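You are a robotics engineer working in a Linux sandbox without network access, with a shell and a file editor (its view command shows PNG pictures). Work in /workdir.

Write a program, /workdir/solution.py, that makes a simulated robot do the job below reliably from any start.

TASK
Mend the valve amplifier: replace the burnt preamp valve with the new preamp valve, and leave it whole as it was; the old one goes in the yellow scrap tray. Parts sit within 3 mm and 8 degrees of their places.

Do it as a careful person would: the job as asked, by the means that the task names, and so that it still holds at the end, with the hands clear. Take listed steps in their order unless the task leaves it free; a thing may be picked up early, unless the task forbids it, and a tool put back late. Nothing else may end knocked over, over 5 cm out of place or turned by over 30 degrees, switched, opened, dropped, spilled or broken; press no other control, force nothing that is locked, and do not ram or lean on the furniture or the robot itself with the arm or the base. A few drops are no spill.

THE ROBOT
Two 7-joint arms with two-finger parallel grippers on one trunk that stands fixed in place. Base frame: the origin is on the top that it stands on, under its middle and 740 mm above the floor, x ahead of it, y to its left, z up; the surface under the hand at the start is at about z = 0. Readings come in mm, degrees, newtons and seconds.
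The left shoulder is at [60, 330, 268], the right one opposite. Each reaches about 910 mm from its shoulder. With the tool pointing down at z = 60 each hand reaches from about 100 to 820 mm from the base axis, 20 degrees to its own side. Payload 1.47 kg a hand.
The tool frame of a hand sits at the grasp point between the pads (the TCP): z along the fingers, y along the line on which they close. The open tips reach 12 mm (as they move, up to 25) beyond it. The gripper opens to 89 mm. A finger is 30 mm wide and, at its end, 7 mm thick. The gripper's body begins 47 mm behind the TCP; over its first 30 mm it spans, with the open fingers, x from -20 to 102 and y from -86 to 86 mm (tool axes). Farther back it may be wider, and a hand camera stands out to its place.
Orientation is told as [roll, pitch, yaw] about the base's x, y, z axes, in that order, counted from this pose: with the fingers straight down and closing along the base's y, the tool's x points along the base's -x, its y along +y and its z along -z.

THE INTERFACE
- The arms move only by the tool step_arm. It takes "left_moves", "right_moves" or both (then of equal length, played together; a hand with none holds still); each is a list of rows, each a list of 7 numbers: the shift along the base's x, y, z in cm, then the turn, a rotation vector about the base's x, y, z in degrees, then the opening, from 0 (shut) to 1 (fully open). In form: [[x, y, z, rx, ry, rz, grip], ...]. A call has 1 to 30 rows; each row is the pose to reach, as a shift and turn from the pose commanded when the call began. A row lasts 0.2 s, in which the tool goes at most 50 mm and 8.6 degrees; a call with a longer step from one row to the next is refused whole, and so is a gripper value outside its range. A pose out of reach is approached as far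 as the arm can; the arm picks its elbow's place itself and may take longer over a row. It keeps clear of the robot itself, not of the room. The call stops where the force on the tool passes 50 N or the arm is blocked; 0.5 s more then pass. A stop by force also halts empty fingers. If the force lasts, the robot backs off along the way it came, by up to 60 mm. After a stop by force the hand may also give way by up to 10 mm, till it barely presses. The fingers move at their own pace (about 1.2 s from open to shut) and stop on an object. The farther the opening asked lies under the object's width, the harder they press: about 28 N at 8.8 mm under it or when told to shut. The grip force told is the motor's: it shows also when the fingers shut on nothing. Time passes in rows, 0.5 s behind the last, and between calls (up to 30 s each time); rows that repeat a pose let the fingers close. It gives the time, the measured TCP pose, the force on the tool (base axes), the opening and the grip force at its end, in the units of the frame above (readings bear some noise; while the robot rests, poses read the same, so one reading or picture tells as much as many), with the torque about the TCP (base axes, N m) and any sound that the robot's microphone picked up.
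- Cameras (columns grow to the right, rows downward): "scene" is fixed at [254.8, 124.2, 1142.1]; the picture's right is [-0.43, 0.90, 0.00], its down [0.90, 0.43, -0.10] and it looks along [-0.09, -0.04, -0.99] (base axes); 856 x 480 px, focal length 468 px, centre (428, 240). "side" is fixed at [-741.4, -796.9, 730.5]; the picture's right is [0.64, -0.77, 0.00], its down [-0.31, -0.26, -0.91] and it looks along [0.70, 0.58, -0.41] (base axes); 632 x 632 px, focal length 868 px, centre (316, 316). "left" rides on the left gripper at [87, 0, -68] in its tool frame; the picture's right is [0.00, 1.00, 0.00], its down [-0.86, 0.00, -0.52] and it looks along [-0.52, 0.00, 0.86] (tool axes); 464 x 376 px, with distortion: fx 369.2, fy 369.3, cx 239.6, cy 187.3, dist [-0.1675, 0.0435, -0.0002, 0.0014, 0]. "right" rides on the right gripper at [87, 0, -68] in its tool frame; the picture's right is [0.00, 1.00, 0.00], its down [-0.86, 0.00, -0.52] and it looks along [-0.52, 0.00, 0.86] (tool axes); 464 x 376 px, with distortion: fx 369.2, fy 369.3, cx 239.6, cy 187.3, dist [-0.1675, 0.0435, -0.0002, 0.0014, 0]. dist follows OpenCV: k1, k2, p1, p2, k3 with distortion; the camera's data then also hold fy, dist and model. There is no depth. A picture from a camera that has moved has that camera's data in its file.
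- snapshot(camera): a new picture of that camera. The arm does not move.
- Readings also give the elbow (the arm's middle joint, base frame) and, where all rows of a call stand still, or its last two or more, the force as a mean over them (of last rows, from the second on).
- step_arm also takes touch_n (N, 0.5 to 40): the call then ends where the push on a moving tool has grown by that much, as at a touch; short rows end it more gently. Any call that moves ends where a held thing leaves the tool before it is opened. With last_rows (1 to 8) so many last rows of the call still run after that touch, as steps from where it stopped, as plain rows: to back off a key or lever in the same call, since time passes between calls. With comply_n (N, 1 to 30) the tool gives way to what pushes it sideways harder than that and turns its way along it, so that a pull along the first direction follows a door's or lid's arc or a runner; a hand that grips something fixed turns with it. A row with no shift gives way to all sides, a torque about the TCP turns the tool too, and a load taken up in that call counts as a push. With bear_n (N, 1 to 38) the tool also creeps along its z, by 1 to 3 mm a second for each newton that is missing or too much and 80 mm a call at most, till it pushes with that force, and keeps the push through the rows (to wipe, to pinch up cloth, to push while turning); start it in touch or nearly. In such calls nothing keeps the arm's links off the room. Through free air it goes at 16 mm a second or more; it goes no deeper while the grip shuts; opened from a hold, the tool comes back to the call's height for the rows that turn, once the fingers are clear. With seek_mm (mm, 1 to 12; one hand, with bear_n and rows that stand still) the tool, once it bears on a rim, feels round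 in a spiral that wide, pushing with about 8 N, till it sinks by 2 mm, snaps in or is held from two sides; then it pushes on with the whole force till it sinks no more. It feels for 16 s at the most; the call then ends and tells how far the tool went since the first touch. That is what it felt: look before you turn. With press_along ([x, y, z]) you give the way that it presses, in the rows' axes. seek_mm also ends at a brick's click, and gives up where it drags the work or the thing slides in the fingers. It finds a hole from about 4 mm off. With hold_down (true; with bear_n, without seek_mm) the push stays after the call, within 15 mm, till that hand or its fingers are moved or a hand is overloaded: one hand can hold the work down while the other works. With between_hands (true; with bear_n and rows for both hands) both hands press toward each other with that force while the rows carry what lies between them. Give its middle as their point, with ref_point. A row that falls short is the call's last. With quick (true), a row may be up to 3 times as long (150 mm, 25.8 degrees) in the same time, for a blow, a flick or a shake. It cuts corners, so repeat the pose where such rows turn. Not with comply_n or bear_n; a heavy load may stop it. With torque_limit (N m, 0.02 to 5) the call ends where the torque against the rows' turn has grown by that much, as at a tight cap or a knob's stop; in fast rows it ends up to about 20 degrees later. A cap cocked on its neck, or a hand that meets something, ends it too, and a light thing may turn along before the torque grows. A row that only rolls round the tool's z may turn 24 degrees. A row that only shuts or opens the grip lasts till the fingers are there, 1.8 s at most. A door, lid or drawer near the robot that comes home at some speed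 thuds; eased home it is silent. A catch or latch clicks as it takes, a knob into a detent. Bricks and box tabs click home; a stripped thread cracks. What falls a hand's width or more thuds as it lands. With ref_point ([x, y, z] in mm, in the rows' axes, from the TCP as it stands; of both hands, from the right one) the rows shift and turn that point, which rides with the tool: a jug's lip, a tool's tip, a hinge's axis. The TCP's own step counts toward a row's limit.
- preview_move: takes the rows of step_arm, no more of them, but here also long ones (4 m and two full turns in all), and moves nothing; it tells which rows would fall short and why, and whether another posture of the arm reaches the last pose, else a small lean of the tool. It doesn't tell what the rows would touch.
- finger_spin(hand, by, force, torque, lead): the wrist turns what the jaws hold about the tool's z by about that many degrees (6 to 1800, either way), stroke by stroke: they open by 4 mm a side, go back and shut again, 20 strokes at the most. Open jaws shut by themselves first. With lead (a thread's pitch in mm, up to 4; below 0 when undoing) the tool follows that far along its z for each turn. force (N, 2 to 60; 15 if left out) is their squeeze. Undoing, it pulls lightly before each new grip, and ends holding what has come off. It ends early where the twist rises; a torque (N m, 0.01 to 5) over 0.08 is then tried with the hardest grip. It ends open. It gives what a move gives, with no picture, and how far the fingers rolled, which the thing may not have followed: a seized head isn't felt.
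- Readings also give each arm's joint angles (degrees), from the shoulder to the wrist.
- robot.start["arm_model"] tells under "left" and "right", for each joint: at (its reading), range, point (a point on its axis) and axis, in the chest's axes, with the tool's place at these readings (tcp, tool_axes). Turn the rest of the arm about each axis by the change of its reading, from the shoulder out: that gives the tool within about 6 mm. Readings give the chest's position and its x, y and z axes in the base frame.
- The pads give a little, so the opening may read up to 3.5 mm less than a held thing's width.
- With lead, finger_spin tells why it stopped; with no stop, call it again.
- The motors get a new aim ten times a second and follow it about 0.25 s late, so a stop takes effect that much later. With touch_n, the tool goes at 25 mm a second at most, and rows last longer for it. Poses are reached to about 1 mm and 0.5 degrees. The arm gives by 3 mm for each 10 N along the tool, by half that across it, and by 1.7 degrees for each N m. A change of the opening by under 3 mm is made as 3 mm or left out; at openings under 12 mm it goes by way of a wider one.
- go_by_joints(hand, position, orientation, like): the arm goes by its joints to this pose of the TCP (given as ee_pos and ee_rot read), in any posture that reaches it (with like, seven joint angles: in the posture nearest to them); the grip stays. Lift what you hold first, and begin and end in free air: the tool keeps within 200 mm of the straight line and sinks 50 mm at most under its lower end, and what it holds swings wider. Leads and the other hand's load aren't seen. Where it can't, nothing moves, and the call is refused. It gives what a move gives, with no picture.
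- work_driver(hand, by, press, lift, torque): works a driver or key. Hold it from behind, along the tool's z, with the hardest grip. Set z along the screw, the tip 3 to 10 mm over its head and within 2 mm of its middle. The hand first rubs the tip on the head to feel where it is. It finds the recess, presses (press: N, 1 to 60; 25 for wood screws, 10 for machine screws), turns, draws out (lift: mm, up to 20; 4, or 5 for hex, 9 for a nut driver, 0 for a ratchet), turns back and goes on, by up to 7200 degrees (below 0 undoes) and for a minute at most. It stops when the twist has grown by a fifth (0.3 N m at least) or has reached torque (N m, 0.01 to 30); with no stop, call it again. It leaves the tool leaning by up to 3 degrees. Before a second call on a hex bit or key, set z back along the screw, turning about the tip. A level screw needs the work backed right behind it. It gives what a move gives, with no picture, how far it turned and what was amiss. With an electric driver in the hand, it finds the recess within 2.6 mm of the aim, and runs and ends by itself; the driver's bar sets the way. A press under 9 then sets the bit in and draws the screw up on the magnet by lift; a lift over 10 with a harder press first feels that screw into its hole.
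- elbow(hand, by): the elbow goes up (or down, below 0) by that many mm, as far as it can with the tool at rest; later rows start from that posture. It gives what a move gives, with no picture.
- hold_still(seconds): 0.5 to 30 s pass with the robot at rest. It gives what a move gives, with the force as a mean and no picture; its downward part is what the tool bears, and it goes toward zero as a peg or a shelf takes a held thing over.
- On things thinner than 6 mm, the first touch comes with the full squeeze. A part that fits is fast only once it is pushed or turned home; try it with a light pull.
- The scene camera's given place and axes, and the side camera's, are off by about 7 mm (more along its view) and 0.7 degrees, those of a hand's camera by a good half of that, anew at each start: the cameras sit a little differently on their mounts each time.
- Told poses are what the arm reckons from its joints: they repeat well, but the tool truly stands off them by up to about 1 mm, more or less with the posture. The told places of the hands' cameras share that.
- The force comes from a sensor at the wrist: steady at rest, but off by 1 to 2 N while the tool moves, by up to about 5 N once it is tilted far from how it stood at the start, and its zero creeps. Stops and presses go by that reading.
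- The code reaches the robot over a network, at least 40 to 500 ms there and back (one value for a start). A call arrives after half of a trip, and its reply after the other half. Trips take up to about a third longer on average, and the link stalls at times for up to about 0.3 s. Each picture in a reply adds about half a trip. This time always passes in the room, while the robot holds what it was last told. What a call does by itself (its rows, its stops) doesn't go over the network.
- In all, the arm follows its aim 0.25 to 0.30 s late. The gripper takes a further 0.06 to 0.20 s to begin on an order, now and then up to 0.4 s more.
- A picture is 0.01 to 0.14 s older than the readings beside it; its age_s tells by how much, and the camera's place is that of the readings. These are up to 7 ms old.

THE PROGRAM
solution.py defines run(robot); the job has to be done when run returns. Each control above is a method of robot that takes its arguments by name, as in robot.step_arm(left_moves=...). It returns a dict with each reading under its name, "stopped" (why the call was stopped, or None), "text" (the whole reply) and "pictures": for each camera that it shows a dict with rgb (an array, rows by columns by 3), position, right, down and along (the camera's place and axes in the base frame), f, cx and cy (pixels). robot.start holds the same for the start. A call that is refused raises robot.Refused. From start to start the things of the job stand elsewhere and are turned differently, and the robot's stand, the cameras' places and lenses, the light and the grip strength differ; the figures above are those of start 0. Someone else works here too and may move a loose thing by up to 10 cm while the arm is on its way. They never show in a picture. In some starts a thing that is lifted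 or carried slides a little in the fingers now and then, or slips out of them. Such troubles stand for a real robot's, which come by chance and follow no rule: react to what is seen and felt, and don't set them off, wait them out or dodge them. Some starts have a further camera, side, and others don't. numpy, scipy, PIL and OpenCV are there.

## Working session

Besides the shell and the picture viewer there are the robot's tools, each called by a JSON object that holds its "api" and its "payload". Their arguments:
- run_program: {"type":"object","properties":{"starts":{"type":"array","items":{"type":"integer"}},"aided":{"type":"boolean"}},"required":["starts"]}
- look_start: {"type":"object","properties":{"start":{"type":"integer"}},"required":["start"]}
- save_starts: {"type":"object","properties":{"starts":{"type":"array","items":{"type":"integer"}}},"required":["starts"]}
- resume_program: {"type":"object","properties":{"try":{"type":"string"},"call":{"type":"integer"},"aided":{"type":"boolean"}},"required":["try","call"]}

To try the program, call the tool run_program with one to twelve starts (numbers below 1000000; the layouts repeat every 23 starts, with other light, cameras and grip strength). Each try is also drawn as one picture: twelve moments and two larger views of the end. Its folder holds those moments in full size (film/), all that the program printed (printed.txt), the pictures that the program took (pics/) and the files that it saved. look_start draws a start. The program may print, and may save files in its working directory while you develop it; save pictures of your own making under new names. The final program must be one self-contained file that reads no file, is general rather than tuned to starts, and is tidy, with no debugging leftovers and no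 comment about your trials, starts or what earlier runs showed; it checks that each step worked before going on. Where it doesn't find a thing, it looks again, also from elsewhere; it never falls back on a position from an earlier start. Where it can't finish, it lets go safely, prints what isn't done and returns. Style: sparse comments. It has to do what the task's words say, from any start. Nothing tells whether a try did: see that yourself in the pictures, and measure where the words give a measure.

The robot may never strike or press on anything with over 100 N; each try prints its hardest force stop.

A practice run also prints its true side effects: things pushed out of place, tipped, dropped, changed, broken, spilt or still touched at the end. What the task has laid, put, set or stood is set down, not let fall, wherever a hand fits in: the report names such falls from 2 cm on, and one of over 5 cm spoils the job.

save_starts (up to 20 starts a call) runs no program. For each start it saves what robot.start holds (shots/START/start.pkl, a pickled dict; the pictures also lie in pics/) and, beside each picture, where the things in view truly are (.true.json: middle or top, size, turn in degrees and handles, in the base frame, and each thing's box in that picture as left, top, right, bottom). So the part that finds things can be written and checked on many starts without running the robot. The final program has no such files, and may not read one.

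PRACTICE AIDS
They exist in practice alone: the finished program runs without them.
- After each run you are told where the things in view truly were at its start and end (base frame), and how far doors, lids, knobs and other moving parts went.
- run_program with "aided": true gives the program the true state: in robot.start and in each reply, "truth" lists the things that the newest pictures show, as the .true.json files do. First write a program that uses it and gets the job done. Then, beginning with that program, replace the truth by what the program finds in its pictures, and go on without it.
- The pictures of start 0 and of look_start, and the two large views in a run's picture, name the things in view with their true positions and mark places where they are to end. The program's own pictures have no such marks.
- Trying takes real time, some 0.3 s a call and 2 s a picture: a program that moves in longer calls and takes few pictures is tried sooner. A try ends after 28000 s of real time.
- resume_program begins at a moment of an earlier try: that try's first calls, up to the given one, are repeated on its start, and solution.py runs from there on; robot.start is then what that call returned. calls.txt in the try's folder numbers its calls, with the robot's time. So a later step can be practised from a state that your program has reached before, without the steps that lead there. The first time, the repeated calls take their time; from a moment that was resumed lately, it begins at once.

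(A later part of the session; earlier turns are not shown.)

```bash
cd /workdir; mkdir -p dev; cat > dev/summ.py <<'E'
import json,glob,pickle,sys
for s in range(40):
    d=pickle.load(open(f'shots/{s}/start.pkl','rb'))
    th={}
    for f in glob.glob(f'shots/{s}/pics/*.true.json'):
        for t in json.load(open(f))['things']:
            th.setdefault(t['name'],[])
            k=(tuple(t.get('centre',t.get('top'))),t.get('yaw'),tuple(t.get('size',[])))
            if k not in th[t['name']]: th[t['name']].append(k)
    print('---',s,list(d['pictures']),d['left_ee_pos'],d['left_ee_rot'],d['right_ee_pos'],d['right_ee_rot'],d['chest position'],d['arm_model']['left']['point'][0], d['pictures']['scene']['position'])
    if s<24:
      for n,v in th.items():
        if 'plug' in n or 'lead' in n: continue
        print('   ',n,v)
E
python3 dev/summ.py
```

```text
--- 0 ['scene', 'right', 'left', 'side'] [390.7, 27.8, 326.7] [-0.1, -0.1, 0.0] [286.1, -267.7, 452.5] [0.0, 0.0, 0.0] [-0.2, 0.0, 267.9] [60.0, 330.0, 0.0] [ 254.8  124.2 1142.1]
    new preamp valve [((107.0, -235.0, 39.0), -140.0, (21.0, 21.0, 54.0))]
    power valve [((135.0, 20.0, 100.0), -90.0, (21.0, 21.0, 77.0))]
    rectifier valve [((135.0, -36.0, 96.0), -90.0, (21.0, 21.0, 69.0))]
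    valve shield [((135.0, 76.0, 89.0), -90.0, (26.0, 26.0, 57.0))]
    valve cage [((135.0, 20.0, 115.0), -90.0, (222.0, 66.0, 110.0))]
    yellow scrap tray [((265.0, -332.0, 4.0), 90.0, (90.0, 120.0))]
    amplifier leaflet [((458.0, 176.0, 133.0), -109.0, (420.0, 193.0, 265.0))]
    valve amplifier [((158.0, 20.0, 59.0), -90.0, (280.0, 158.0, 118.0))]
--- 1 ['scene', 'right', 'left', 'side'] [316.9, 47.4, 381.5] [0.0, 0.0, 0.0] [283.3, -270.6, 431.2] [0.0, 0.1, 0.0] [-0.1, 0.1, 268.0] [60.0, 330.0, 0.0] [-138.7   76.3 1051.4]
    new preamp valve [((131.0, -202.0, 39.0), -113.0, (21.0, 21.0, 54.0))]
    valve cage [((135.0, 20.0, 115.0), -90.0, (222.0, 66.0, 110.0))]
    yellow scrap tray [((265.0, -332.0, 4.0), 90.0, (90.0, 120.0)), ((265.0, -332.0, 13.0), -90.0, (100.0, 130.0, 26.0))]
    amplifier leaflet [((460.0, 141.0, 133.0), -88.0, (420.0, 193.0, 265.0))]
    valve amplifier [((158.0, 20.0, 59.0), -90.0, (280.0, 158.0, 118.0))]
--- 2 ['scene', 'right', 'left', 'side'] [356.5, 163.3, 400.9] [0.1, 0.0, 0.1] [340.4, -193.2, 386.8] [0.0, 0.0, 0.1] [0.0, -0.1, 267.9] [60.0, 330.0, 0.0] [ -75.3 -196.2 1042.3]
    new preamp valve [((115.0, -221.0, 39.0), 76.0, (21.0, 21.0, 54.0))]
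    valve cage [((135.0, 70.0, 115.0), -90.0, (222.0, 66.0, 110.0))]
    yellow scrap tray [((265.0, -282.0, 4.0), 90.0, (90.0, 120.0)), ((265.0, -282.0, 13.0), -90.0, (100.0, 130.0, 26.0))]
    amplifier leaflet [((466.0, 230.0, 133.0), -84.0, (420.0, 193.0, 265.0))]
    valve amplifier [((158.0, 70.0, 59.0), -90.0, (280.0, 158.0, 118.0))]
    spare valve board [((127.0, -186.0, 11.0), -105.0, (100.0, 90.0, 21.0))]
--- 3 ['scene', 'right', 'left', 'side'] [412.3, 210.6, 369.1] [-0.1, -0.1, 0.0] [361.8, -148.5, 347.8] [0.0, 0.0, 0.2] [-0.2, 0.0, 267.9] [60.0, 330.0, 0.0] [-253.2  144.4 1335.2]
    new preamp valve [((148.0, -101.0, 27.0), -39.0, (21.0, 21.0, 54.0))]
    power valve [((135.0, 70.0, 100.0), -90.0, (21.0, 21.0, 77.0))]
    rectifier valve [((135.0, 14.0, 96.0), -90.0, (21.0, 21.0, 69.0))]
    valve shield [((135.0, 126.0, 89.0), -90.0, (26.0, 26.0, 57.0))]
    valve cage [((135.0, 70.0, 115.0), -90.0, (222.0, 66.0, 110.0))]
    yellow scrap tray [((265.0, -282.0, 4.0), 90.0, (90.0, 120.0))]
    amplifier leaflet [((450.0, 165.0, 133.0), -97.0, (420.0, 193.0, 265.0))]
--- 4 ['scene', 'right', 'left', 'side'] [358.2, 158.7, 412.9] [0.0, -0.1, 0.0] [364.1, -144.4, 451.3] [0.0, 0.0, 0.0] [0.0, -0.1, 268.0] [60.0, 330.0, 0.0] [ -69.8   31.6 1079.4]
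    new preamp valve [((142.0, -214.0, 27.0), 44.0, (21.0, 21.0, 54.0))]
    valve cage [((135.0, 70.0, 115.0), -90.0, (222.0, 66.0, 110.0))]
    yellow scrap tray [((265.0, -282.0, 4.0), 90.0, (90.0, 120.0))]
    amplifier leaflet [((453.0, 154.0, 133.0), -87.0, (420.0, 193.0, 265.0))]
    valve amplifier [((158.0, 70.0, 59.0), -90.0, (280.0, 158.0, 118.0))]
--- 5 ['scene', 'right', 'left', 'side'] [387.8, 53.1, 326.0] [0.0, 0.0, 0.0] [315.4, -232.3, 412.4] [0.0, 0.1, 0.0] [-0.2, 0.1, 267.9] [60.0, 330.0, 0.0] [-201.1  113.4 1374.5]
    new preamp valve [((112.0, -139.0, 24.0), 14.0, (21.0, 21.0, 54.0))]
    power valve [((135.0, 20.0, 100.0), -90.0, (21.0, 21.0, 77.0))]
    rectifier valve [((135.0, -36.0, 96.0), -90.0, (21.0, 21.0, 69.0))]
    valve shield [((135.0, 76.0, 89.0), -90.0, (26.0, 26.0, 57.0))]
    valve cage [((135.0, 20.0, 115.0), -90.0, (222.0, 66.0, 110.0))]
    yellow scrap tray [((265.0, -332.0, 4.0), 90.0, (90.0, 120.0)), ((265.0, -332.0, 13.0), -90.0, (100.0, 130.0, 26.0))]
    amplifier leaflet [((443.0, 118.0, 133.0), -92.0, (420.0, 193.0, 265.0))]
    valve amplifier [((158.0, 20.0, 59.0), -90.0, (280.0, 158.0, 118.0))]
--- 6 ['scene', 'right', 'left', 'side'] [355.4, 166.4, 420.5] [-0.1, -0.1, 0.2] [374.8, -113.2, 362.6] [0.0, 0.0, 0.0] [0.1, 0.1, 268.0] [60.0, 330.0, 0.0] [-164.2  218.5 1037.9]
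    new preamp valve [((83.0, -166.0, 39.0), -61.0, (21.0, 21.0, 54.0))]
    valve cage [((135.0, 70.0, 115.0), -90.0, (222.0, 66.0, 110.0))]
    yellow scrap tray [((265.0, -282.0, 4.0), 90.0, (90.0, 120.0)), ((265.0, -282.0, 13.0), -90.0, (100.0, 130.0, 26.0))]
    amplifier leaflet [((457.0, 176.0, 133.0), -93.0, (420.0, 193.0, 265.0))]
    valve amplifier [((158.0, 70.0, 59.0), -90.0, (280.0, 158.0, 118.0))]
    spare valve board [((110.0, -146.0, 11.0), -102.0, (100.0, 90.0, 21.0))]
--- 7 ['scene', 'right', 'left', 'side'] [317.7, 47.7, 407.2] [-0.1, 0.0, 0.1] [320.9, -225.0, 386.6] [0.0, 0.1, 0.0] [-0.1, -0.1, 268.2] [60.0, 330.0, 0.0] [-241.2 -338.7 1332.5]
    new preamp valve [((67.0, -219.0, 39.0), -20.0, (21.0, 21.0, 54.0))]
    power valve [((135.0, 20.0, 100.0), -90.0, (21.0, 21.0, 77.0))]
    rectifier valve [((135.0, -36.0, 96.0), -90.0, (21.0, 21.0, 69.0))]
    valve shield [((135.0, 76.0, 89.0), -90.0, (26.0, 26.0, 57.0))]
    valve cage [((135.0, 20.0, 115.0), -90.0, (222.0, 66.0, 110.0))]
    yellow scrap tray [((265.0, -332.0, 4.0), 90.0, (90.0, 120.0)), ((265.0, -332.0, 13.0), -90.0, (100.0, 130.0, 26.0))]
    amplifier leaflet [((456.0, 154.0, 133.0), -69.0, (420.0, 193.0, 265.0))]
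    valve amplifier [((158.0, 20.0, 59.0), -90.0, (280.0, 158.0, 118.0))]
--- 8 ['scene', 'right', 'left', 'side'] [389.6, 38.3, 326.5] [0.0, 0.0, 0.0] [363.3, -287.4, 392.6] [-0.2, -0.2, -0.1] [-0.0, 0.0, 267.8] [60.0, 330.0, 0.0] [-145.4 -156.7 1013.6]
    new preamp valve [((145.0, -181.0, 39.0), 73.0, (21.0, 21.0, 54.0))]
    power valve [((135.0, 20.0, 100.0), -90.0, (21.0, 21.0, 77.0))]
    rectifier valve [((135.0, -36.0, 96.0), -90.0, (21.0, 21.0, 69.0))]
    valve shield [((135.0, 76.0, 89.0), -90.0, (26.0, 26.0, 57.0))]
    valve cage [((135.0, 20.0, 115.0), -90.0, (222.0, 66.0, 110.0))]
    yellow scrap tray [((265.0, -332.0, 4.0), 90.0, (90.0, 120.0)), ((265.0, -332.0, 13.0), -90.0, (100.0, 130.0, 26.0))]
    amplifier leaflet [((449.0, 138.0, 133.0), -91.0, (420.0, 193.0, 265.0))]
    valve amplifier [((158.0, 20.0, 59.0), -90.0, (280.0, 158.0, 118.0))]
--- 9 ['scene', 'right', 'left', 'side'] [383.3, 80.2, 419.5] [0.0, 0.0, 0.0] [325.2, -217.8, 442.0] [0.0, 0.0, 0.1] [-0.1, -0.1, 268.0] [60.0, 330.0, 0.0] [ 109.8   52.5 1151.1]
    new preamp valve [((69.0, -158.0, 39.0), 141.0, (21.0, 21.0, 54.0))]
    power valve [((135.0, 20.0, 100.0), -90.0, (21.0, 21.0, 77.0))]
    rectifier valve [((135.0, -36.0, 96.0), -90.0, (21.0, 21.0, 69.0))]
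    valve shield [((135.0, 76.0, 89.0), -90.0, (26.0, 26.0, 57.0))]
    valve cage [((135.0, 20.0, 115.0), -90.0, (222.0, 66.0, 110.0))]
    yellow scrap tray [((265.0, -332.0, 4.0), 90.0, (90.0, 120.0))]
    amplifier leaflet [((462.0, 165.0, 133.0), -102.0, (420.0, 193.0, 265.0))]
    valve amplifier [((158.0, 20.0, 59.0), -90.0, (280.0, 158.0, 118.0))]
--- 10 ['scene', 'right', 'left', 'side'] [365.5, 140.9, 426.8] [0.0, 0.0, 0.0] [372.8, -118.5, 347.0] [0.0, 0.0, 0.1] [0.1, -0.1, 267.9] [60.0, 330.0, 0.0] [ -64.5  166.3 1062.8]
    new preamp valve [((42.0, -174.0, 27.0), 100.0, (21.0, 21.0, 54.0))]
    power valve [((135.0, 70.0, 100.0), -90.0, (21.0, 21.0, 77.0))]
    rectifier valve [((135.0, 14.0, 96.0), -90.0, (21.0, 21.0, 69.0))]
    valve shield [((135.0, 126.0, 89.0), -90.0, (26.0, 26.0, 57.0))]
    valve cage [((135.0, 70.0, 115.0), -90.0, (222.0, 66.0, 110.0))]
    yellow scrap tray [((265.0, -282.0, 4.0), 90.0, (90.0, 120.0))]
    amplifier leaflet [((445.0, 136.0, 133.0), -90.0, (420.0, 193.0, 265.0))]
--- 11 ['scene', 'right', 'left', 'side'] [385.4, 69.8, 363.2] [-0.1, -0.1, 0.1] [319.4, -226.4, 387.6] [0.1, 0.0, 0.0] [0.1, -0.1, 267.9] [60.0, 330.0, 0.0] [ -58.2  -46.8 1082.3]
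    new preamp valve [((159.0, -254.0, 39.0), 90.0, (21.0, 21.0, 54.0))]
    power valve [((135.0, 20.0, 100.0), -90.0, (21.0, 21.0, 77.0))]
    rectifier valve [((135.0, -36.0, 96.0), -90.0, (21.0, 21.0, 69.0))]
    valve shield [((135.0, 76.0, 89.0), -90.0, (26.0, 26.0, 57.0))]
    valve cage [((135.0, 20.0, 115.0), -90.0, (222.0, 66.0, 110.0))]
    yellow scrap tray [((265.0, -332.0, 4.0), 90.0, (90.0, 120.0)), ((265.0, -332.0, 13.0), -90.0, (100.0, 130.0, 26.0))]
    amplifier leaflet [((451.0, 173.0, 133.0), -104.0, (420.0, 193.0, 265.0))]
    valve amplifier [((158.0, 20.0, 59.0), -90.0, (280.0, 158.0, 118.0))]
--- 12 ['scene', 'right', 'left', 'side'] [379.2, 98.9, 383.1] [0.1, -0.1, -0.2] [307.1, -242.0, 443.1] [0.2, 0.0, -0.1] [0.1, -0.3, 267.9] [60.0, 330.0, 0.0] [-162.1 -144.4 1049.1]
    new preamp valve [((143.0, -159.0, 27.0), 72.0, (21.0, 21.0, 54.0))]
    power valve [((135.0, 20.0, 100.0), -90.0, (21.0, 21.0, 77.0))]
    rectifier valve [((135.0, -36.0, 96.0), -90.0, (21.0, 21.0, 69.0))]
    valve shield [((135.0, 76.0, 89.0), -90.0, (26.0, 26.0, 57.0))]
    valve cage [((135.0, 20.0, 115.0), -90.0, (222.0, 66.0, 110.0))]
    yellow scrap tray [((265.0, -332.0, 4.0), 90.0, (90.0, 120.0)), ((265.0, -332.0, 13.0), -90.0, (100.0, 130.0, 26.0))]
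    amplifier leaflet [((447.0, 134.0, 133.0), -90.0, (420.0, 193.0, 265.0))]
    valve amplifier [((158.0, 20.0, 59.0), -90.0, (280.0, 158.0, 118.0))]
--- 13 ['scene', 'right', 'left', 'side'] [353.0, 167.9, 430.7] [0.1, -0.1, -0.1] [377.9, -102.4, 405.8] [0.0, 0.0, 0.1] [0.0, 0.0, 268.1] [60.0, 330.0, 0.0] [ -62.3   59.5 1025.3]
    new preamp valve [((120.0, -114.0, 39.0), -14.0, (21.0, 21.0, 54.0))]
    power valve [((135.0, 70.0, 100.0), -90.0, (21.0, 21.0, 77.0))]
    rectifier valve [((135.0, 14.0, 96.0), -90.0, (21.0, 21.0, 69.0))]
    valve shield [((135.0, 126.0, 89.0), -90.0, (26.0, 26.0, 57.0))]
    valve cage [((135.0, 70.0, 115.0), -90.0, (222.0, 66.0, 110.0))]
    yellow scrap tray [((265.0, -282.0, 4.0), 90.0, (90.0, 120.0))]
    amplifier leaflet [((458.0, 160.0, 133.0), -72.0, (420.0, 193.0, 265.0))]
--- 14 ['scene', 'right', 'left', 'side'] [385.0, 74.2, 438.3] [0.0, 0.0, 0.1] [294.6, -258.0, 440.9] [0.0, 0.0, 0.0] [0.2, -0.0, 267.9] [60.0, 330.0, 0.0] [-99.3  -9.7 776.4]
    new preamp valve [((117.0, -235.0, 39.0), 1.0, (21.0, 21.0, 54.0))]
    power valve [((135.0, 20.0, 100.0), -90.0, (21.0, 21.0, 77.0))]
    rectifier valve [((135.0, -36.0, 96.0), -90.0, (21.0, 21.0, 69.0))]
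    valve shield [((135.0, 76.0, 89.0), -90.0, (26.0, 26.0, 57.0))]
    valve cage [((135.0, 20.0, 115.0), -90.0, (222.0, 66.0, 110.0))]
    yellow scrap tray [((265.0, -332.0, 4.0), 90.0, (90.0, 120.0)), ((265.0, -332.0, 13.0), -90.0, (100.0, 130.0, 26.0))]
    amplifier leaflet [((447.0, 83.0, 133.0), -87.0, (420.0, 193.0, 265.0))]
--- 15 ['scene', 'right', 'left', 'side'] [384.6, 74.9, 394.3] [0.0, 0.0, 0.1] [329.0, -212.3, 368.6] [0.0, 0.0, 0.1] [-0.1, -0.2, 268.0] [60.0, 330.0, 0.0] [-114.  -104.8 1042.3]
    new preamp valve [((104.0, -179.0, 39.0), -86.0, (21.0, 21.0, 54.0))]
    valve cage [((135.0, 20.0, 115.0), -90.0, (222.0, 66.0, 110.0))]
    yellow scrap tray [((265.0, -332.0, 4.0), 90.0, (90.0, 120.0)), ((265.0, -332.0, 13.0), -90.0, (100.0, 130.0, 26.0))]
    amplifier leaflet [((466.0, 103.0, 133.0), -92.0, (420.0, 193.0, 265.0))]
    valve amplifier [((158.0, 20.0, 59.0), -90.0, (280.0, 158.0, 118.0))]
    spare valve board [((109.0, -214.0, 11.0), -80.0, (100.0, 90.0, 21.0))]
--- 16 ['scene', 'right', 'left', 'side'] [317.8, 39.6, 403.6] [0.0, 0.0, 0.0] [348.5, -304.9, 375.5] [0.0, 0.0, 0.0] [0.2, 0.1, 268.0] [60.0, 330.0, 0.0] [-151.5  -33.  1066.3]
    new preamp valve [((156.0, -268.0, 27.0), -16.0, (21.0, 21.0, 54.0))]
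    valve cage [((135.0, 20.0, 115.0), -90.0, (222.0, 66.0, 110.0))]
    yellow scrap tray [((265.0, -332.0, 4.0), 90.0, (90.0, 120.0)), ((265.0, -332.0, 13.0), -90.0, (100.0, 130.0, 26.0))]
    amplifier leaflet [((456.0, 192.0, 133.0), -95.0, (420.0, 193.0, 265.0))]
    valve amplifier [((158.0, 20.0, 59.0), -90.0, (280.0, 158.0, 118.0))]
--- 17 ['scene', 'right', 'left', 'side'] [390.8, 16.0, 442.9] [0.0, 0.0, -0.1] [350.7, -301.6, 382.7] [0.1, -0.1, 0.1] [-0.3, -0.0, 267.9] [60.0, 330.0, 0.0] [-99.5  -5.8 775.9]
    new preamp valve [((131.0, -238.0, 39.0), 111.0, (21.0, 21.0, 54.0))]
    valve cage [((135.0, 20.0, 115.0), -90.0, (222.0, 66.0, 110.0))]
    yellow scrap tray [((265.0, -332.0, 4.0), 90.0, (90.0, 120.0)), ((265.0, -332.0, 13.0), -90.0, (100.0, 130.0, 26.0))]
    amplifier leaflet [((445.0, 134.0, 133.0), -94.0, (420.0, 193.0, 265.0))]
--- 18 ['scene', 'right', 'left', 'side'] [317.4, 39.7, 410.3] [0.0, 0.0, -0.1] [275.2, -278.7, 454.0] [0.0, 0.0, 0.0] [-0.2, 0.0, 268.0] [60.0, 330.0, 0.0] [-200.7  157.5 1056.2]
    new preamp valve [((35.0, -217.0, 10.0), 95.0, (21.0, 21.0, 54.0))]
    valve cage [((135.0, 20.0, 115.0), -90.0, (222.0, 66.0, 110.0))]
    yellow scrap tray [((265.0, -332.0, 4.0), 90.0, (90.0, 120.0))]
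    amplifier leaflet [((447.0, 123.0, 133.0), -94.0, (420.0, 193.0, 265.0))]
    valve amplifier [((158.0, 20.0, 59.0), -90.0, (280.0, 158.0, 118.0))]
--- 19 ['scene', 'right', 'left', 'side'] [391.2, 7.2, 386.9] [0.0, 0.0, 0.0] [336.1, -318.2, 378.5] [0.0, 0.0, 0.0] [-0.1, -0.0, 268.0] [60.0, 330.0, 0.0] [-64.4 198.8 973. ]
    new preamp valve [((195.0, -240.0, 10.0), 97.0, (21.0, 21.0, 54.0))]
    power valve [((135.0, 20.0, 100.0), -90.0, (21.0, 21.0, 77.0))]
    rectifier valve [((135.0, -36.0, 96.0), -90.0, (21.0, 21.0, 69.0))]
    valve shield [((135.0, 76.0, 89.0), -90.0, (26.0, 26.0, 57.0))]
    valve cage [((135.0, 20.0, 115.0), -90.0, (222.0, 66.0, 110.0))]
    yellow scrap tray [((265.0, -332.0, 4.0), 90.0, (90.0, 120.0)), ((265.0, -332.0, 13.0), -90.0, (100.0, 130.0, 26.0))]
    amplifier leaflet [((443.0, 84.0, 133.0), -87.0, (420.0, 193.0, 265.0))]
    valve amplifier [((158.0, 20.0, 59.0), -90.0, (280.0, 158.0, 118.0))]
--- 20 ['scene', 'right', 'left', 'side'] [411.1, 211.8, 400.2] [0.1, 0.0, 0.0] [346.7, -183.8, 404.2] [0.0, 0.0, -0.2] [-0.2, -0.1, 267.9] [60.0, 330.0, 0.0] [-130.5  186.5 1016.2]
    new preamp valve [((108.0, -210.0, 27.0), 6.0, (21.0, 21.0, 54.0))]
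    valve cage [((135.0, 70.0, 115.0), -90.0, (222.0, 66.0, 110.0))]
    yellow scrap tray [((265.0, -282.0, 4.0), 90.0, (90.0, 120.0)), ((265.0, -282.0, 13.0), -90.0, (100.0, 130.0, 26.0))]
    amplifier leaflet [((444.0, 186.0, 133.0), -93.0, (420.0, 193.0, 265.0))]
--- 21 ['scene', 'right', 'left', 'side'] [383.2, 79.4, 351.1] [0.0, 0.1, 0.0] [304.2, -246.8, 443.6] [0.0, 0.0, 0.0] [0.1, -0.1, 268.2] [60.0, 330.0, 0.0] [ 189.    -2.8 1096.9]
    new preamp valve [((146.0, -201.0, 39.0), 45.0, (21.0, 21.0, 54.0))]
    power valve [((135.0, 20.0, 100.0), -90.0, (21.0, 21.0, 77.0))]
    rectifier valve [((135.0, -36.0, 96.0), -90.0, (21.0, 21.0, 69.0))]
    valve shield [((135.0, 76.0, 89.0), -90.0, (26.0, 26.0, 57.0))]
    valve cage [((135.0, 20.0, 115.0), -90.0, (222.0, 66.0, 110.0))]
    yellow scrap tray [((265.0, -332.0, 4.0), 90.0, (90.0, 120.0)), ((265.0, -332.0, 13.0), -90.0, (100.0, 130.0, 26.0))]
    amplifier leaflet [((464.0, 131.0, 133.0), -85.0, (420.0, 193.0, 265.0))]
    valve amplifier [((158.0, 20.0, 59.0), -90.0, (280.0, 158.0, 118.0))]
--- 22 ['scene', 'right', 'left', 'side'] [389.3, 39.6, 326.1] [0.0, 0.0, 0.0] [341.7, -312.4, 352.2] [0.0, 0.0, 0.0] [0.1, -0.0, 268.1] [60.0, 330.0, 0.0] [ -52.8   87.9 1027.2]
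    new preamp valve [((156.0, -260.0, 39.0), 83.0, (21.0, 21.0, 54.0))]
    valve cage [((135.0, 20.0, 115.0), -90.0, (222.0, 66.0, 110.0))]
    yellow scrap tray [((265.0, -332.0, 4.0), 90.0, (90.0, 120.0)), ((265.0, -332.0, 13.0), -90.0, (100.0, 130.0, 26.0))]
    amplifier leaflet [((459.0, 124.0, 133.0), -87.0, (420.0, 193.0, 265.0))]
    valve amplifier [((158.0, 20.0, 59.0), -90.0, (280.0, 158.0, 118.0))]
    spare valve board [((130.0, -218.0, 11.0), -85.0, (100.0, 90.0, 21.0))]
--- 23 ['scene', 'right', 'left', 'side'] [390.7, 21.0, 440.2] [0.1, 0.0, 0.1] [287.0, -266.4, 429.9] [0.0, 0.0, 0.0] [0.0, -0.2, 267.8] [60.0, 330.0, 0.0] [ 338.5   79.  1124.8]
    new preamp valve [((107.0, -235.0, 39.0), -140.0, (21.0, 21.0, 54.0))]
    power valve [((135.0, 20.0, 100.0), -90.0, (21.0, 21.0, 77.0))]
    rectifier valve [((135.0, -36.0, 96.0), -90.0, (21.0, 21.0, 69.0))]
    valve shield [((135.0, 76.0, 89.0), -90.0, (26.0, 26.0, 57.0))]
    valve cage [((135.0, 20.0, 115.0), -90.0, (222.0, 66.0, 110.0))]
    yellow scrap tray [((265.0, -332.0, 4.0), 90.0, (90.0, 120.0)), ((265.0, -332.0, 13.0), -90.0, (100.0, 130.0, 26.0))]
    amplifier leaflet [((458.0, 176.0, 133.0), -109.0, (420.0, 193.0, 265.0))]
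--- 24 ['scene', 'right', 'left', 'side'] [384.5, 73.5, 446.2] [0.1, 0.0, 0.1] [316.4, -230.9, 413.8] [0.0, 0.0, 0.0] [-0.0, 0.2, 267.9] [60.0, 330.0, 0.0] [-200.5 -133.9 1038.5]
--- 25 ['scene', 'right', 'left', 'side'] [357.5, 158.9, 365.2] [0.0, 0.0, 0.0] [352.2, -170.8, 375.6] [0.0, -0.1, 0.2] [-0.1, -0.2, 268.0] [60.0, 330.0, 0.0] [-156.9 -133.  1026.5]
--- 26 ['scene', 'right', 'left', 'side'] [343.8, 187.3, 408.3] [0.1, 0.0, 0.0] [360.9, -151.3, 394.9] [0.0, 0.0, 0.1] [-0.0, 0.0, 268.0] [60.0, 330.0, 0.0] [ -79.9  283.  1011.9]
--- 27 ['scene', 'right', 'left', 'side'] [353.9, 167.3, 435.1] [0.0, 0.0, 0.0] [358.4, -157.2, 399.8] [0.0, 0.0, 0.1] [0.1, -0.1, 268.1] [60.0, 330.0, 0.0] [ -83.1   32.2 1065.1]
--- 28 ['scene', 'right', 'left', 'side'] [378.9, 97.7, 411.6] [0.0, 0.0, 0.0] [364.9, -284.1, 356.3] [0.0, 0.0, 0.1] [0.1, -0.2, 268.0] [60.0, 330.0, 0.0] [ -97.9  164.8 1026.2]
--- 29 ['scene', 'right', 'left', 'side'] [369.3, 129.1, 349.0] [0.0, 0.0, 0.0] [352.7, -170.5, 350.5] [0.0, 0.0, 0.0] [0.1, -0.1, 268.1] [60.0, 330.0, 0.0] [-117.8  -85.6 1057.9]
--- 30 ['scene', 'right', 'left', 'side'] [455.9, 79.5, 367.3] [0.0, 0.0, 0.0] [306.8, -243.3, 434.0] [0.2, 0.0, -0.3] [-0.1, -0.1, 268.1] [60.0, 330.0, 0.0] [ -92.3  -49.8 1043.4]
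--- 31 ['scene', 'right', 'left', 'side'] [391.1, 18.1, 444.4] [0.1, 0.0, 0.0] [328.0, -213.3, 400.7] [0.3, 0.2, 0.3] [0.0, -0.1, 268.0] [60.0, 330.0, 0.0] [-274.  -263.8 1364.5]
--- 32 ['scene', 'right', 'left', 'side'] [462.4, 24.7, 353.0] [0.0, 0.0, 0.0] [288.8, -264.8, 420.4] [-0.1, 0.1, 0.1] [0.0, 0.0, 268.1] [60.0, 330.0, 0.0] [-166.7 -107.  1062.1]
--- 33 ['scene', 'right', 'left', 'side'] [347.7, 181.0, 431.3] [0.1, 0.0, 0.0] [360.9, -152.4, 371.8] [0.0, 0.0, 0.0] [0.0, 0.1, 268.1] [60.0, 330.0, 0.0] [-180.5  139.2 1048.5]
--- 34 ['scene', 'right', 'left', 'side'] [391.7, -1.8, 437.3] [0.0, 0.0, 0.0] [299.1, -252.7, 431.7] [0.0, 0.0, 0.0] [-0.0, 0.0, 267.9] [60.0, 330.0, 0.0] [-113.8  -36.5  774.5]
--- 35 ['scene', 'right', 'left', 'side'] [388.4, 44.9, 325.9] [-0.1, 0.2, 0.2] [289.9, -262.3, 439.7] [0.0, 0.2, 0.0] [-0.0, 0.2, 268.1] [60.0, 330.0, 0.0] [-91.7 -11.6 783.1]
--- 36 ['scene', 'right', 'left', 'side'] [348.1, 180.3, 366.8] [0.0, 0.1, 0.2] [372.9, -118.7, 379.1] [0.0, 0.0, 0.1] [-0.0, 0.0, 268.0] [60.0, 330.0, 0.0] [ -52.3   39.2 1003.3]
--- 37 ['scene', 'right', 'left', 'side'] [390.8, 28.6, 412.6] [0.0, 0.0, 0.1] [334.9, -318.9, 397.9] [0.3, 0.0, 0.1] [-0.2, -0.0, 268.0] [60.0, 330.0, 0.0] [-193.1   93.5 1356.7]
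--- 38 ['scene', 'right', 'left', 'side'] [389.4, 33.3, 326.2] [-0.1, 0.0, 0.0] [362.7, -287.7, 357.1] [0.0, 0.0, 0.0] [0.2, -0.1, 267.9] [60.0, 330.0, 0.0] [ -89.5 -194.4 1036.7]
--- 39 ['scene', 'right', 'left', 'side'] [389.2, 44.1, 326.2] [0.0, 0.0, 0.1] [328.4, -325.8, 405.4] [0.0, 0.0, 0.1] [-0.0, 0.1, 268.0] [60.0, 330.0, 0.0] [-164.4  182.  1028.6]
```

```bash
cd /workdir; cat > dev/mont.py <<'E'
import sys
from PIL import Image, ImageDraw
def mont(files,out,cols,scale=1.0,labels=None,crop=None):
    ims=[Image.open(f).convert('RGB') if isinstance(f,str) else Image.fromarray(f) for f in files]
    if crop: ims=[i.crop(crop) for i in ims]
    ims=[i.resize((int(i.width*scale),int(i.height*scale)),Image.LANCZOS) for i in ims]
    w=max(i.width for i in ims);h=max(i.height for i in ims)
    rows=(len(ims)+cols-1)//cols
    M=Image.new('RGB',(w*cols,h*rows))
    for k,i in enumerate(ims):
        M.paste(i,((k%cols)*w,(k//cols)*h))
        ImageDraw.Draw(M).text(((k%cols)*w+3,(k//cols)*h+3),str(labels[k]) if labels else (files[k][-28:] if isinstance(files[k],str) else str(k)),fill=(255,255,0))
    M.save(out)
if __name__=='__main__':
    mont(sys.argv[4:],sys.argv[1],int(sys.argv[2]),float(sys.argv[3]))
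E
python3 dev/mont.py /tmp/a.png 3 0.75 shots/{1,2,3,4,5,6,7,8,9,10,11,12}/pics/000_scene.png
python3 dev/mont.py /tmp/b.png 3 0.75 shots/{13,14,15,16,17,18,19,20,21,22,23,24}/pics/000_scene.png
python3 -c "
import json
for s in (3,5,18,19):
  for c in ('scene','side'):
    print([t for t in json.load(open(f'shots/{s}/pics/000_{c}.true.json'))['things'] if 'new' in t['name']])
"
```

```text
[{'name': 'new preamp valve', 'centre': [148.0, -101.0, 27.0], 'size': [21.0, 21.0, 54.0], 'yaw': -39.0, 'tilt': 0, 'foot_top_z': [0.0, 54.0], 'box': [491, 258, 503, 272]}]
[{'name': 'new preamp valve', 'centre': [148.0, -101.0, 27.0], 'size': [21.0, 21.0, 54.0], 'yaw': -39.0, 'tilt': 0, 'foot_top_z': [0.0, 54.0], 'box': [340, 432, 355, 466]}]
[{'name': 'new preamp valve', 'centre': [112.0, -139.0, 24.0], 'size': [21.0, 21.0, 54.0], 'yaw': 14.0, 'tilt': 42, 'foot_top_z': [-5.0, 52.0], 'box': [487, 241, 503, 252]}]
[{'name': 'new preamp valve', 'centre': [112.0, -139.0, 24.0], 'size': [21.0, 21.0, 54.0], 'yaw': 14.0, 'tilt': 42, 'foot_top_z': [-5.0, 52.0], 'box': [307, 423, 333, 456]}]
[{'name': 'new preamp valve', 'centre': [35.0, -217.0, 10.0], 'size': [21.0, 21.0, 54.0], 'yaw': 95.0, 'tilt': 90, 'foot_top_z': [-3.0, 23.0], 'box': [517, 293, 538, 316]}]
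[{'name': 'new preamp valve', 'centre': [35.0, -217.0, 10.0], 'size': [21.0, 21.0, 54.0], 'yaw': 95.0, 'tilt': 90, 'foot_top_z': [-3.0, 23.0], 'box': [397, 315, 422, 328]}]
[{'name': 'new preamp valve', 'centre': [195.0, -240.0, 10.0], 'size': [21.0, 21.0, 54.0], 'yaw': 97.0, 'tilt': 90, 'foot_top_z': [-3.0, 23.0], 'box': [433, 231, 457, 247]}]
[{'name': 'new preamp valve', 'centre': [195.0, -240.0, 10.0], 'size': [21.0, 21.0, 54.0], 'yaw': 97.0, 'tilt': 90, 'foot_top_z': [-3.0, 23.0], 'box': [339, 418, 350, 432]}]
```

View /tmp/a.png

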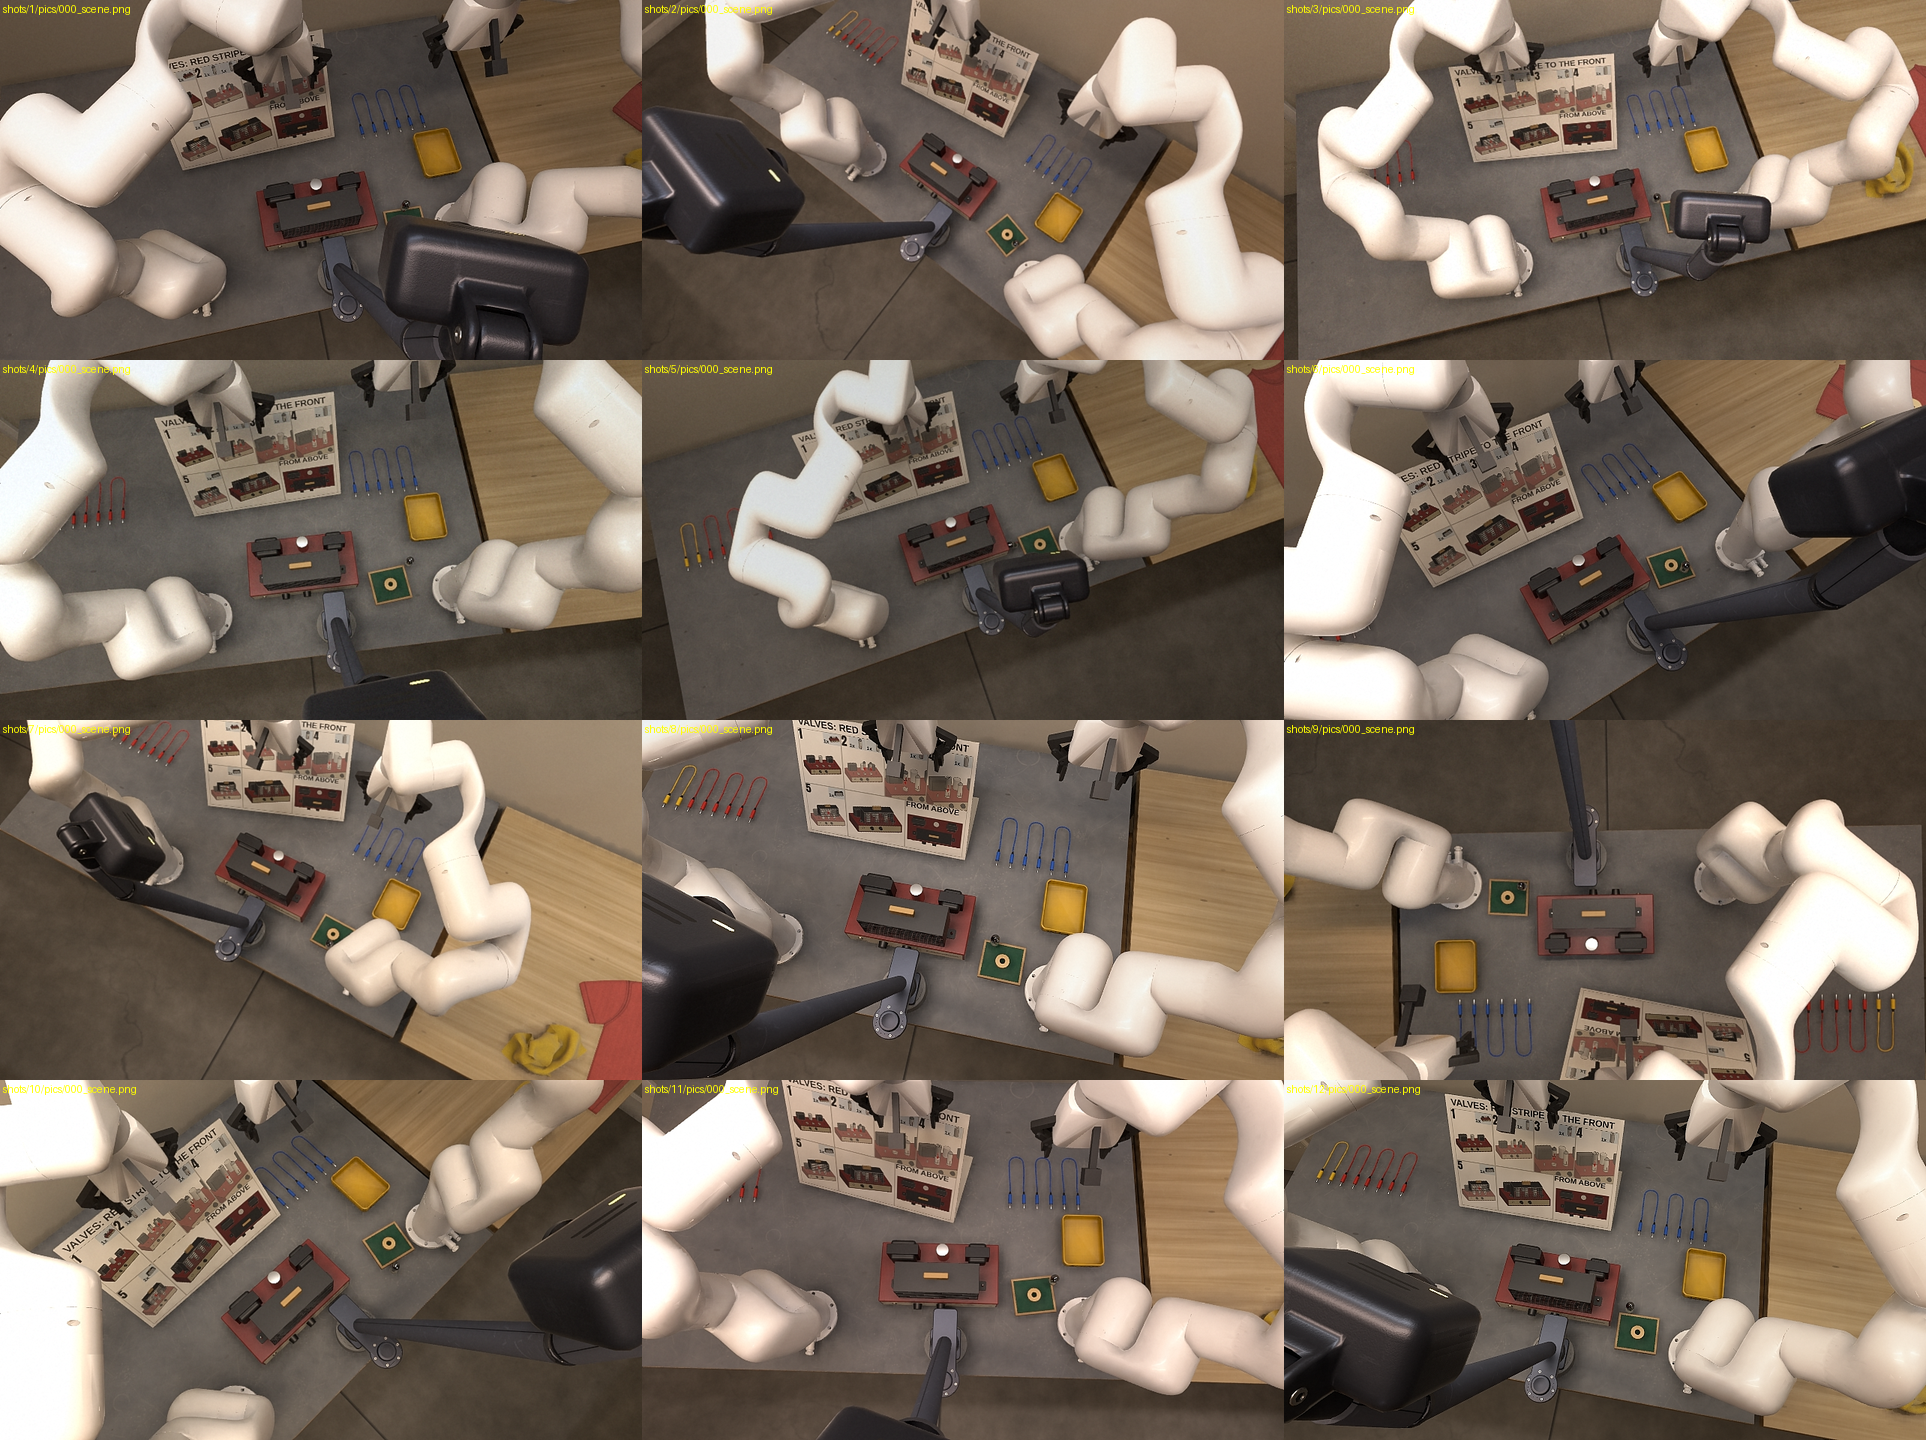

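View /tmp/b.png

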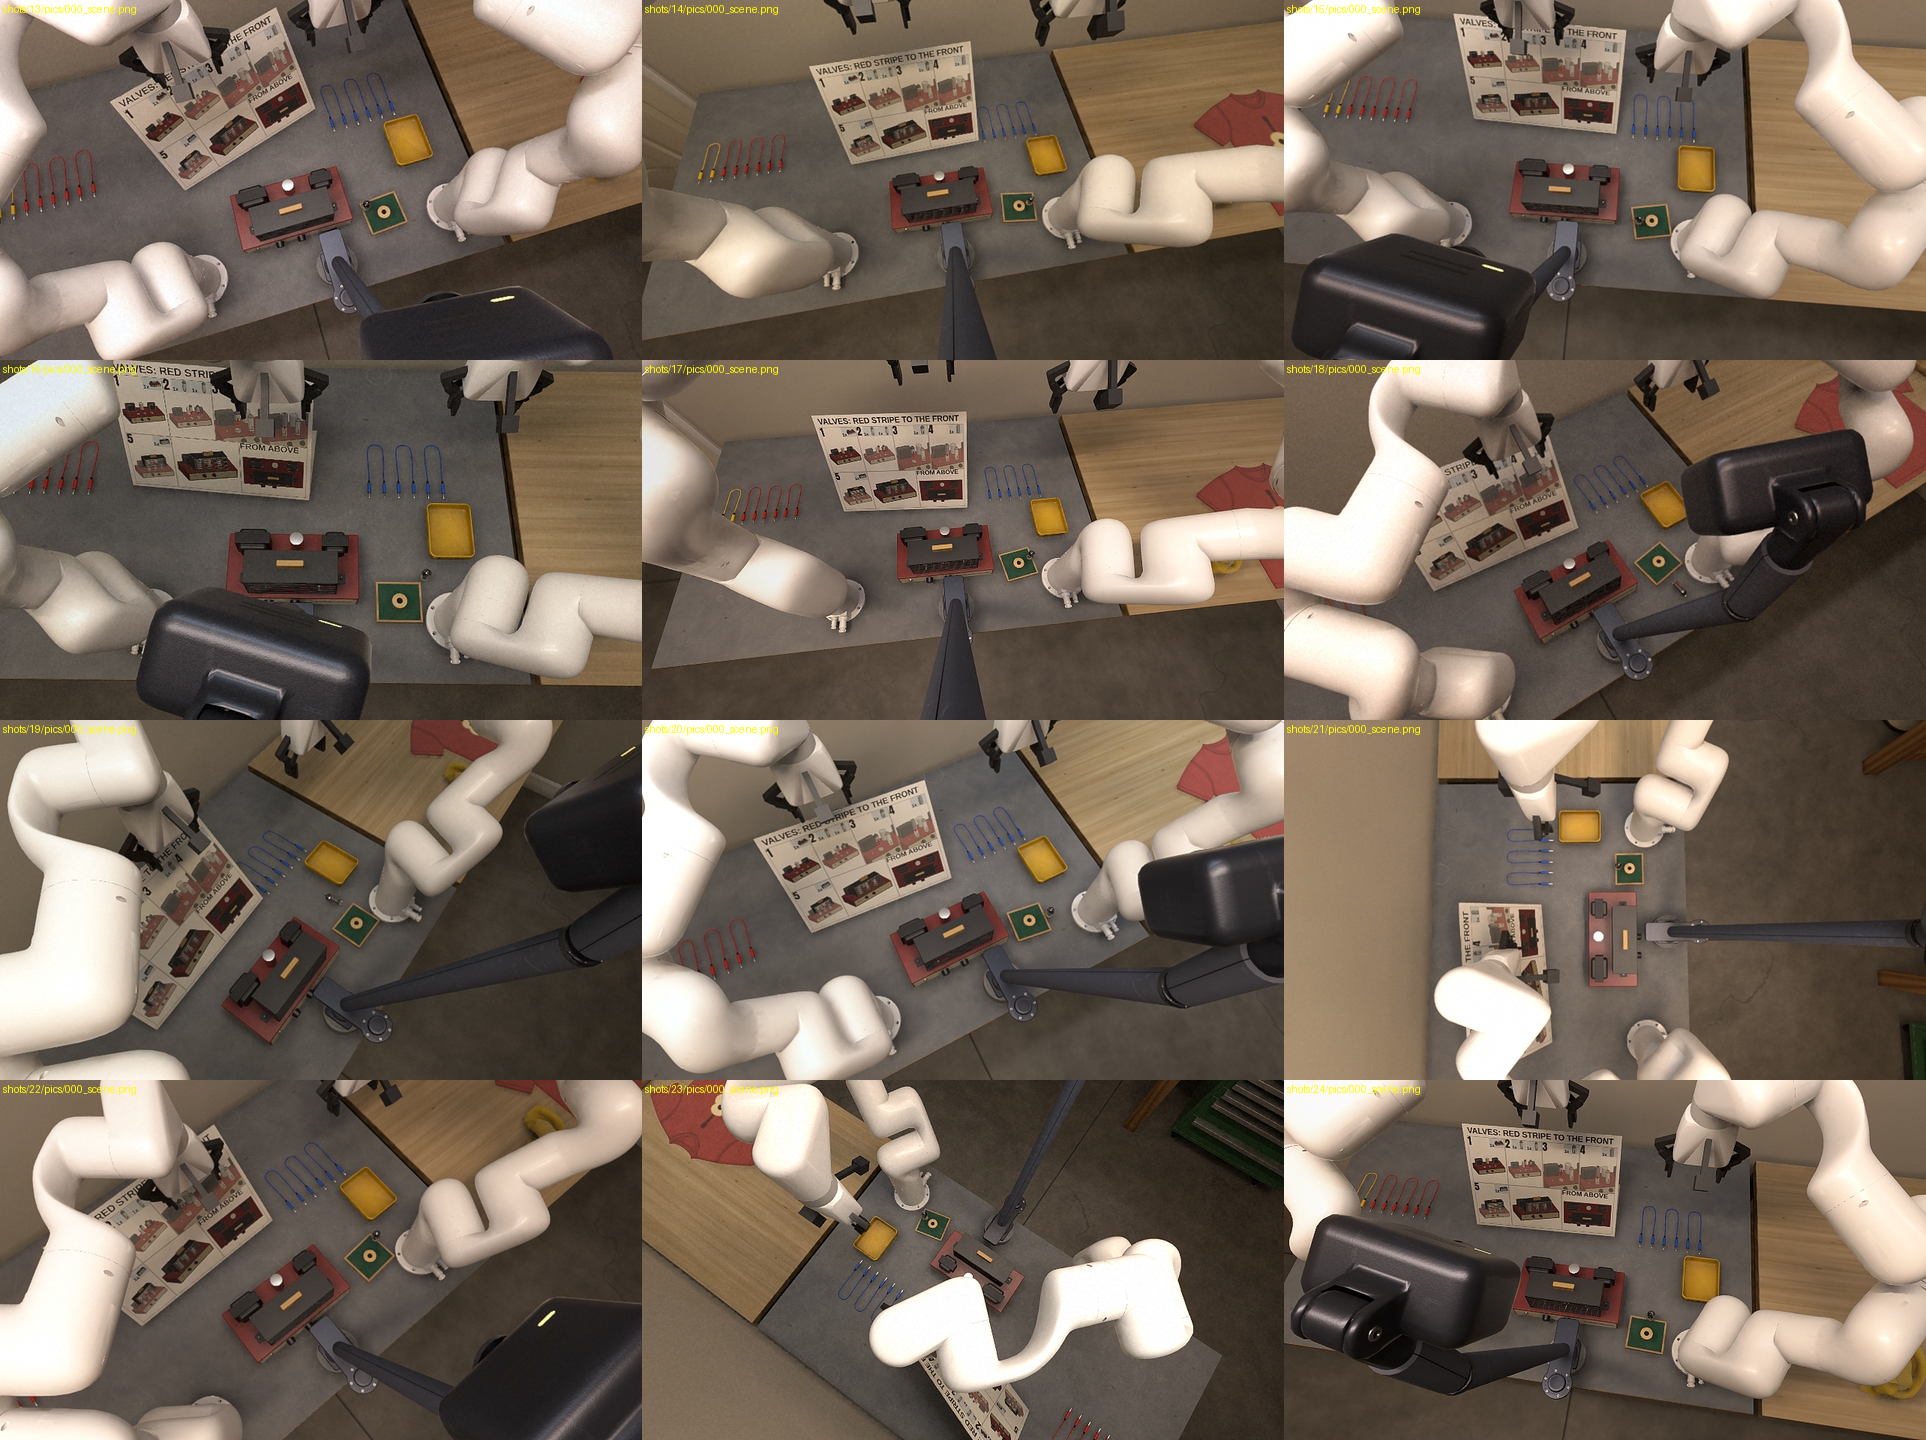

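```bash
cd /workdir; python3 dev/mont.py /tmp/a.png 3 1 shots/{1,2,3,5,18,19}/pics/000_side.png
python3 - <<'E'
import json,glob
for s in range(40):
    d=json.load(open(f'shots/{s}/pics/000_side.json'))
    t=[t for f in glob.glob(f'shots/{s}/pics/*.true.json') for t in json.load(open(f))['things'] if 'new' in t['name']]
    print(s,d['position'],d['f'], t[0]['centre'] if t else None, t[0]['yaw'] if t else None,t[0]['tilt'] if t else None)
E
```

```text
0 [-741.4, -796.9, 730.5] 868.2 [107.0, -235.0, 39.0] -140.0 0
1 [236.3, -862.6, 537.9] 714.2 [131.0, -202.0, 39.0] -113.0 0
2 [-175.8, 297.4, 1372.9] 868.2 [115.0, -221.0, 39.0] 76.0 0
3 [-522.3, -901.9, 661.3] 868.2 [148.0, -101.0, 27.0] -39.0 0
4 [303.6, 1141.8, 587.2] 868.2 [142.0, -214.0, 27.0] 44.0 0
5 [-666.7, -958.9, 430.8] 868.2 [112.0, -139.0, 24.0] 14.0 42
6 [301.0, -812.5, 529.7] 714.4 [83.0, -166.0, 39.0] -61.0 0
7 [-1144.4, 677.2, 850.8] 868.2 [67.0, -219.0, 39.0] -20.0 0
8 [-432.1, -606.7, 540.7] 642.4 [145.0, -181.0, 39.0] 73.0 0
9 [-811.9, -643.6, 863.1] 868.2 [69.0, -158.0, 39.0] 141.0 0
10 [-495.6, -591.3, 551.2] 700.4 [42.0, -174.0, 27.0] 100.0 0
11 [-1065.8, -1193.8, 1544.5] 868.2 [159.0, -254.0, 39.0] 90.0 0
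12 [-412.9, -668.9, 532.4] 661.3 [143.0, -159.0, 27.0] 72.0 0
13 [-777.0, 540.1, 689.2] 868.2 [120.0, -114.0, 39.0] -14.0 0
14 [-1374.8, 1289.6, 812.4] 868.2 [117.0, -235.0, 39.0] 1.0 0
15 [327.0, -839.8, 543.4] 695.3 [104.0, -179.0, 39.0] -86.0 0
16 [451.6, 1545.4, 654.3] 868.2 [156.0, -268.0, 27.0] -16.0 0
17 [403.6, 94.6, 1418.3] 868.2 [131.0, -238.0, 39.0] 111.0 0
18 [312.2, 1089.4, 700.3] 868.2 [35.0, -217.0, 10.0] 95.0 90
19 [-678.3, 737.7, 518.6] 868.2 [195.0, -240.0, 10.0] 97.0 90
20 [388.0, 377.7, 1341.8] 868.2 [108.0, -210.0, 27.0] 6.0 0
21 [-724.8, 799.7, 1308.7] 868.2 [146.0, -201.0, 39.0] 45.0 0
22 [210.1, 752.6, 491.3] 816.0 [156.0, -260.0, 39.0] 83.0 0
23 [-1065.9, -794.2, 1091.3] 868.2 [107.0, -235.0, 39.0] -140.0 0
24 [610.3, -113.0, 1360.5] 868.2 [131.0, -202.0, 39.0] -113.0 0
25 [405.2, 171.3, 1026.4] 579.3 [115.0, -221.0, 39.0] 76.0 0
26 [-444.8, -585.8, 529.7] 646.2 [148.0, -101.0, 27.0] -39.0 0
27 [355.8, 756.5, 550.6] 772.6 [142.0, -214.0, 27.0] 44.0 0
28 [-1214.6, -1532.9, 946.3] 868.2 [112.0, -139.0, 24.0] 14.0 42
29 [407.8, 120.4, 1395.8] 868.2 [83.0, -166.0, 39.0] -61.0 0
30 [-600.2, 227.5, 513.8] 566.9 [67.0, -219.0, 39.0] -20.0 0
31 [106.0, 287.5, 1040.4] 868.2 [145.0, -181.0, 39.0] 73.0 0
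32 [-834.8, -705.0, 615.8] 868.2 [69.0, -158.0, 39.0] 141.0 0
33 [295.0, 775.5, 539.0] 807.0 [43.0, -174.0, 27.0] 100.0 0
34 [251.5, 851.8, 477.4] 819.6 [159.0, -254.0, 39.0] 90.0 0
35 [-438.4, 561.9, 484.8] 636.6 [143.0, -159.0, 27.0] 72.0 0
36 [452.5, -51.0, 1341.3] 868.2 [120.0, -114.0, 39.0] -14.0 0
37 [493.9, 630.9, 520.5] 750.6 [117.0, -235.0, 39.0] 1.0 0
38 [466.8, -3.1, 1371.9] 868.2 [104.0, -179.0, 39.0] -86.0 0
39 [368.5, 812.7, 476.1] 742.2 [156.0, -268.0, 27.0] -16.0 0
```

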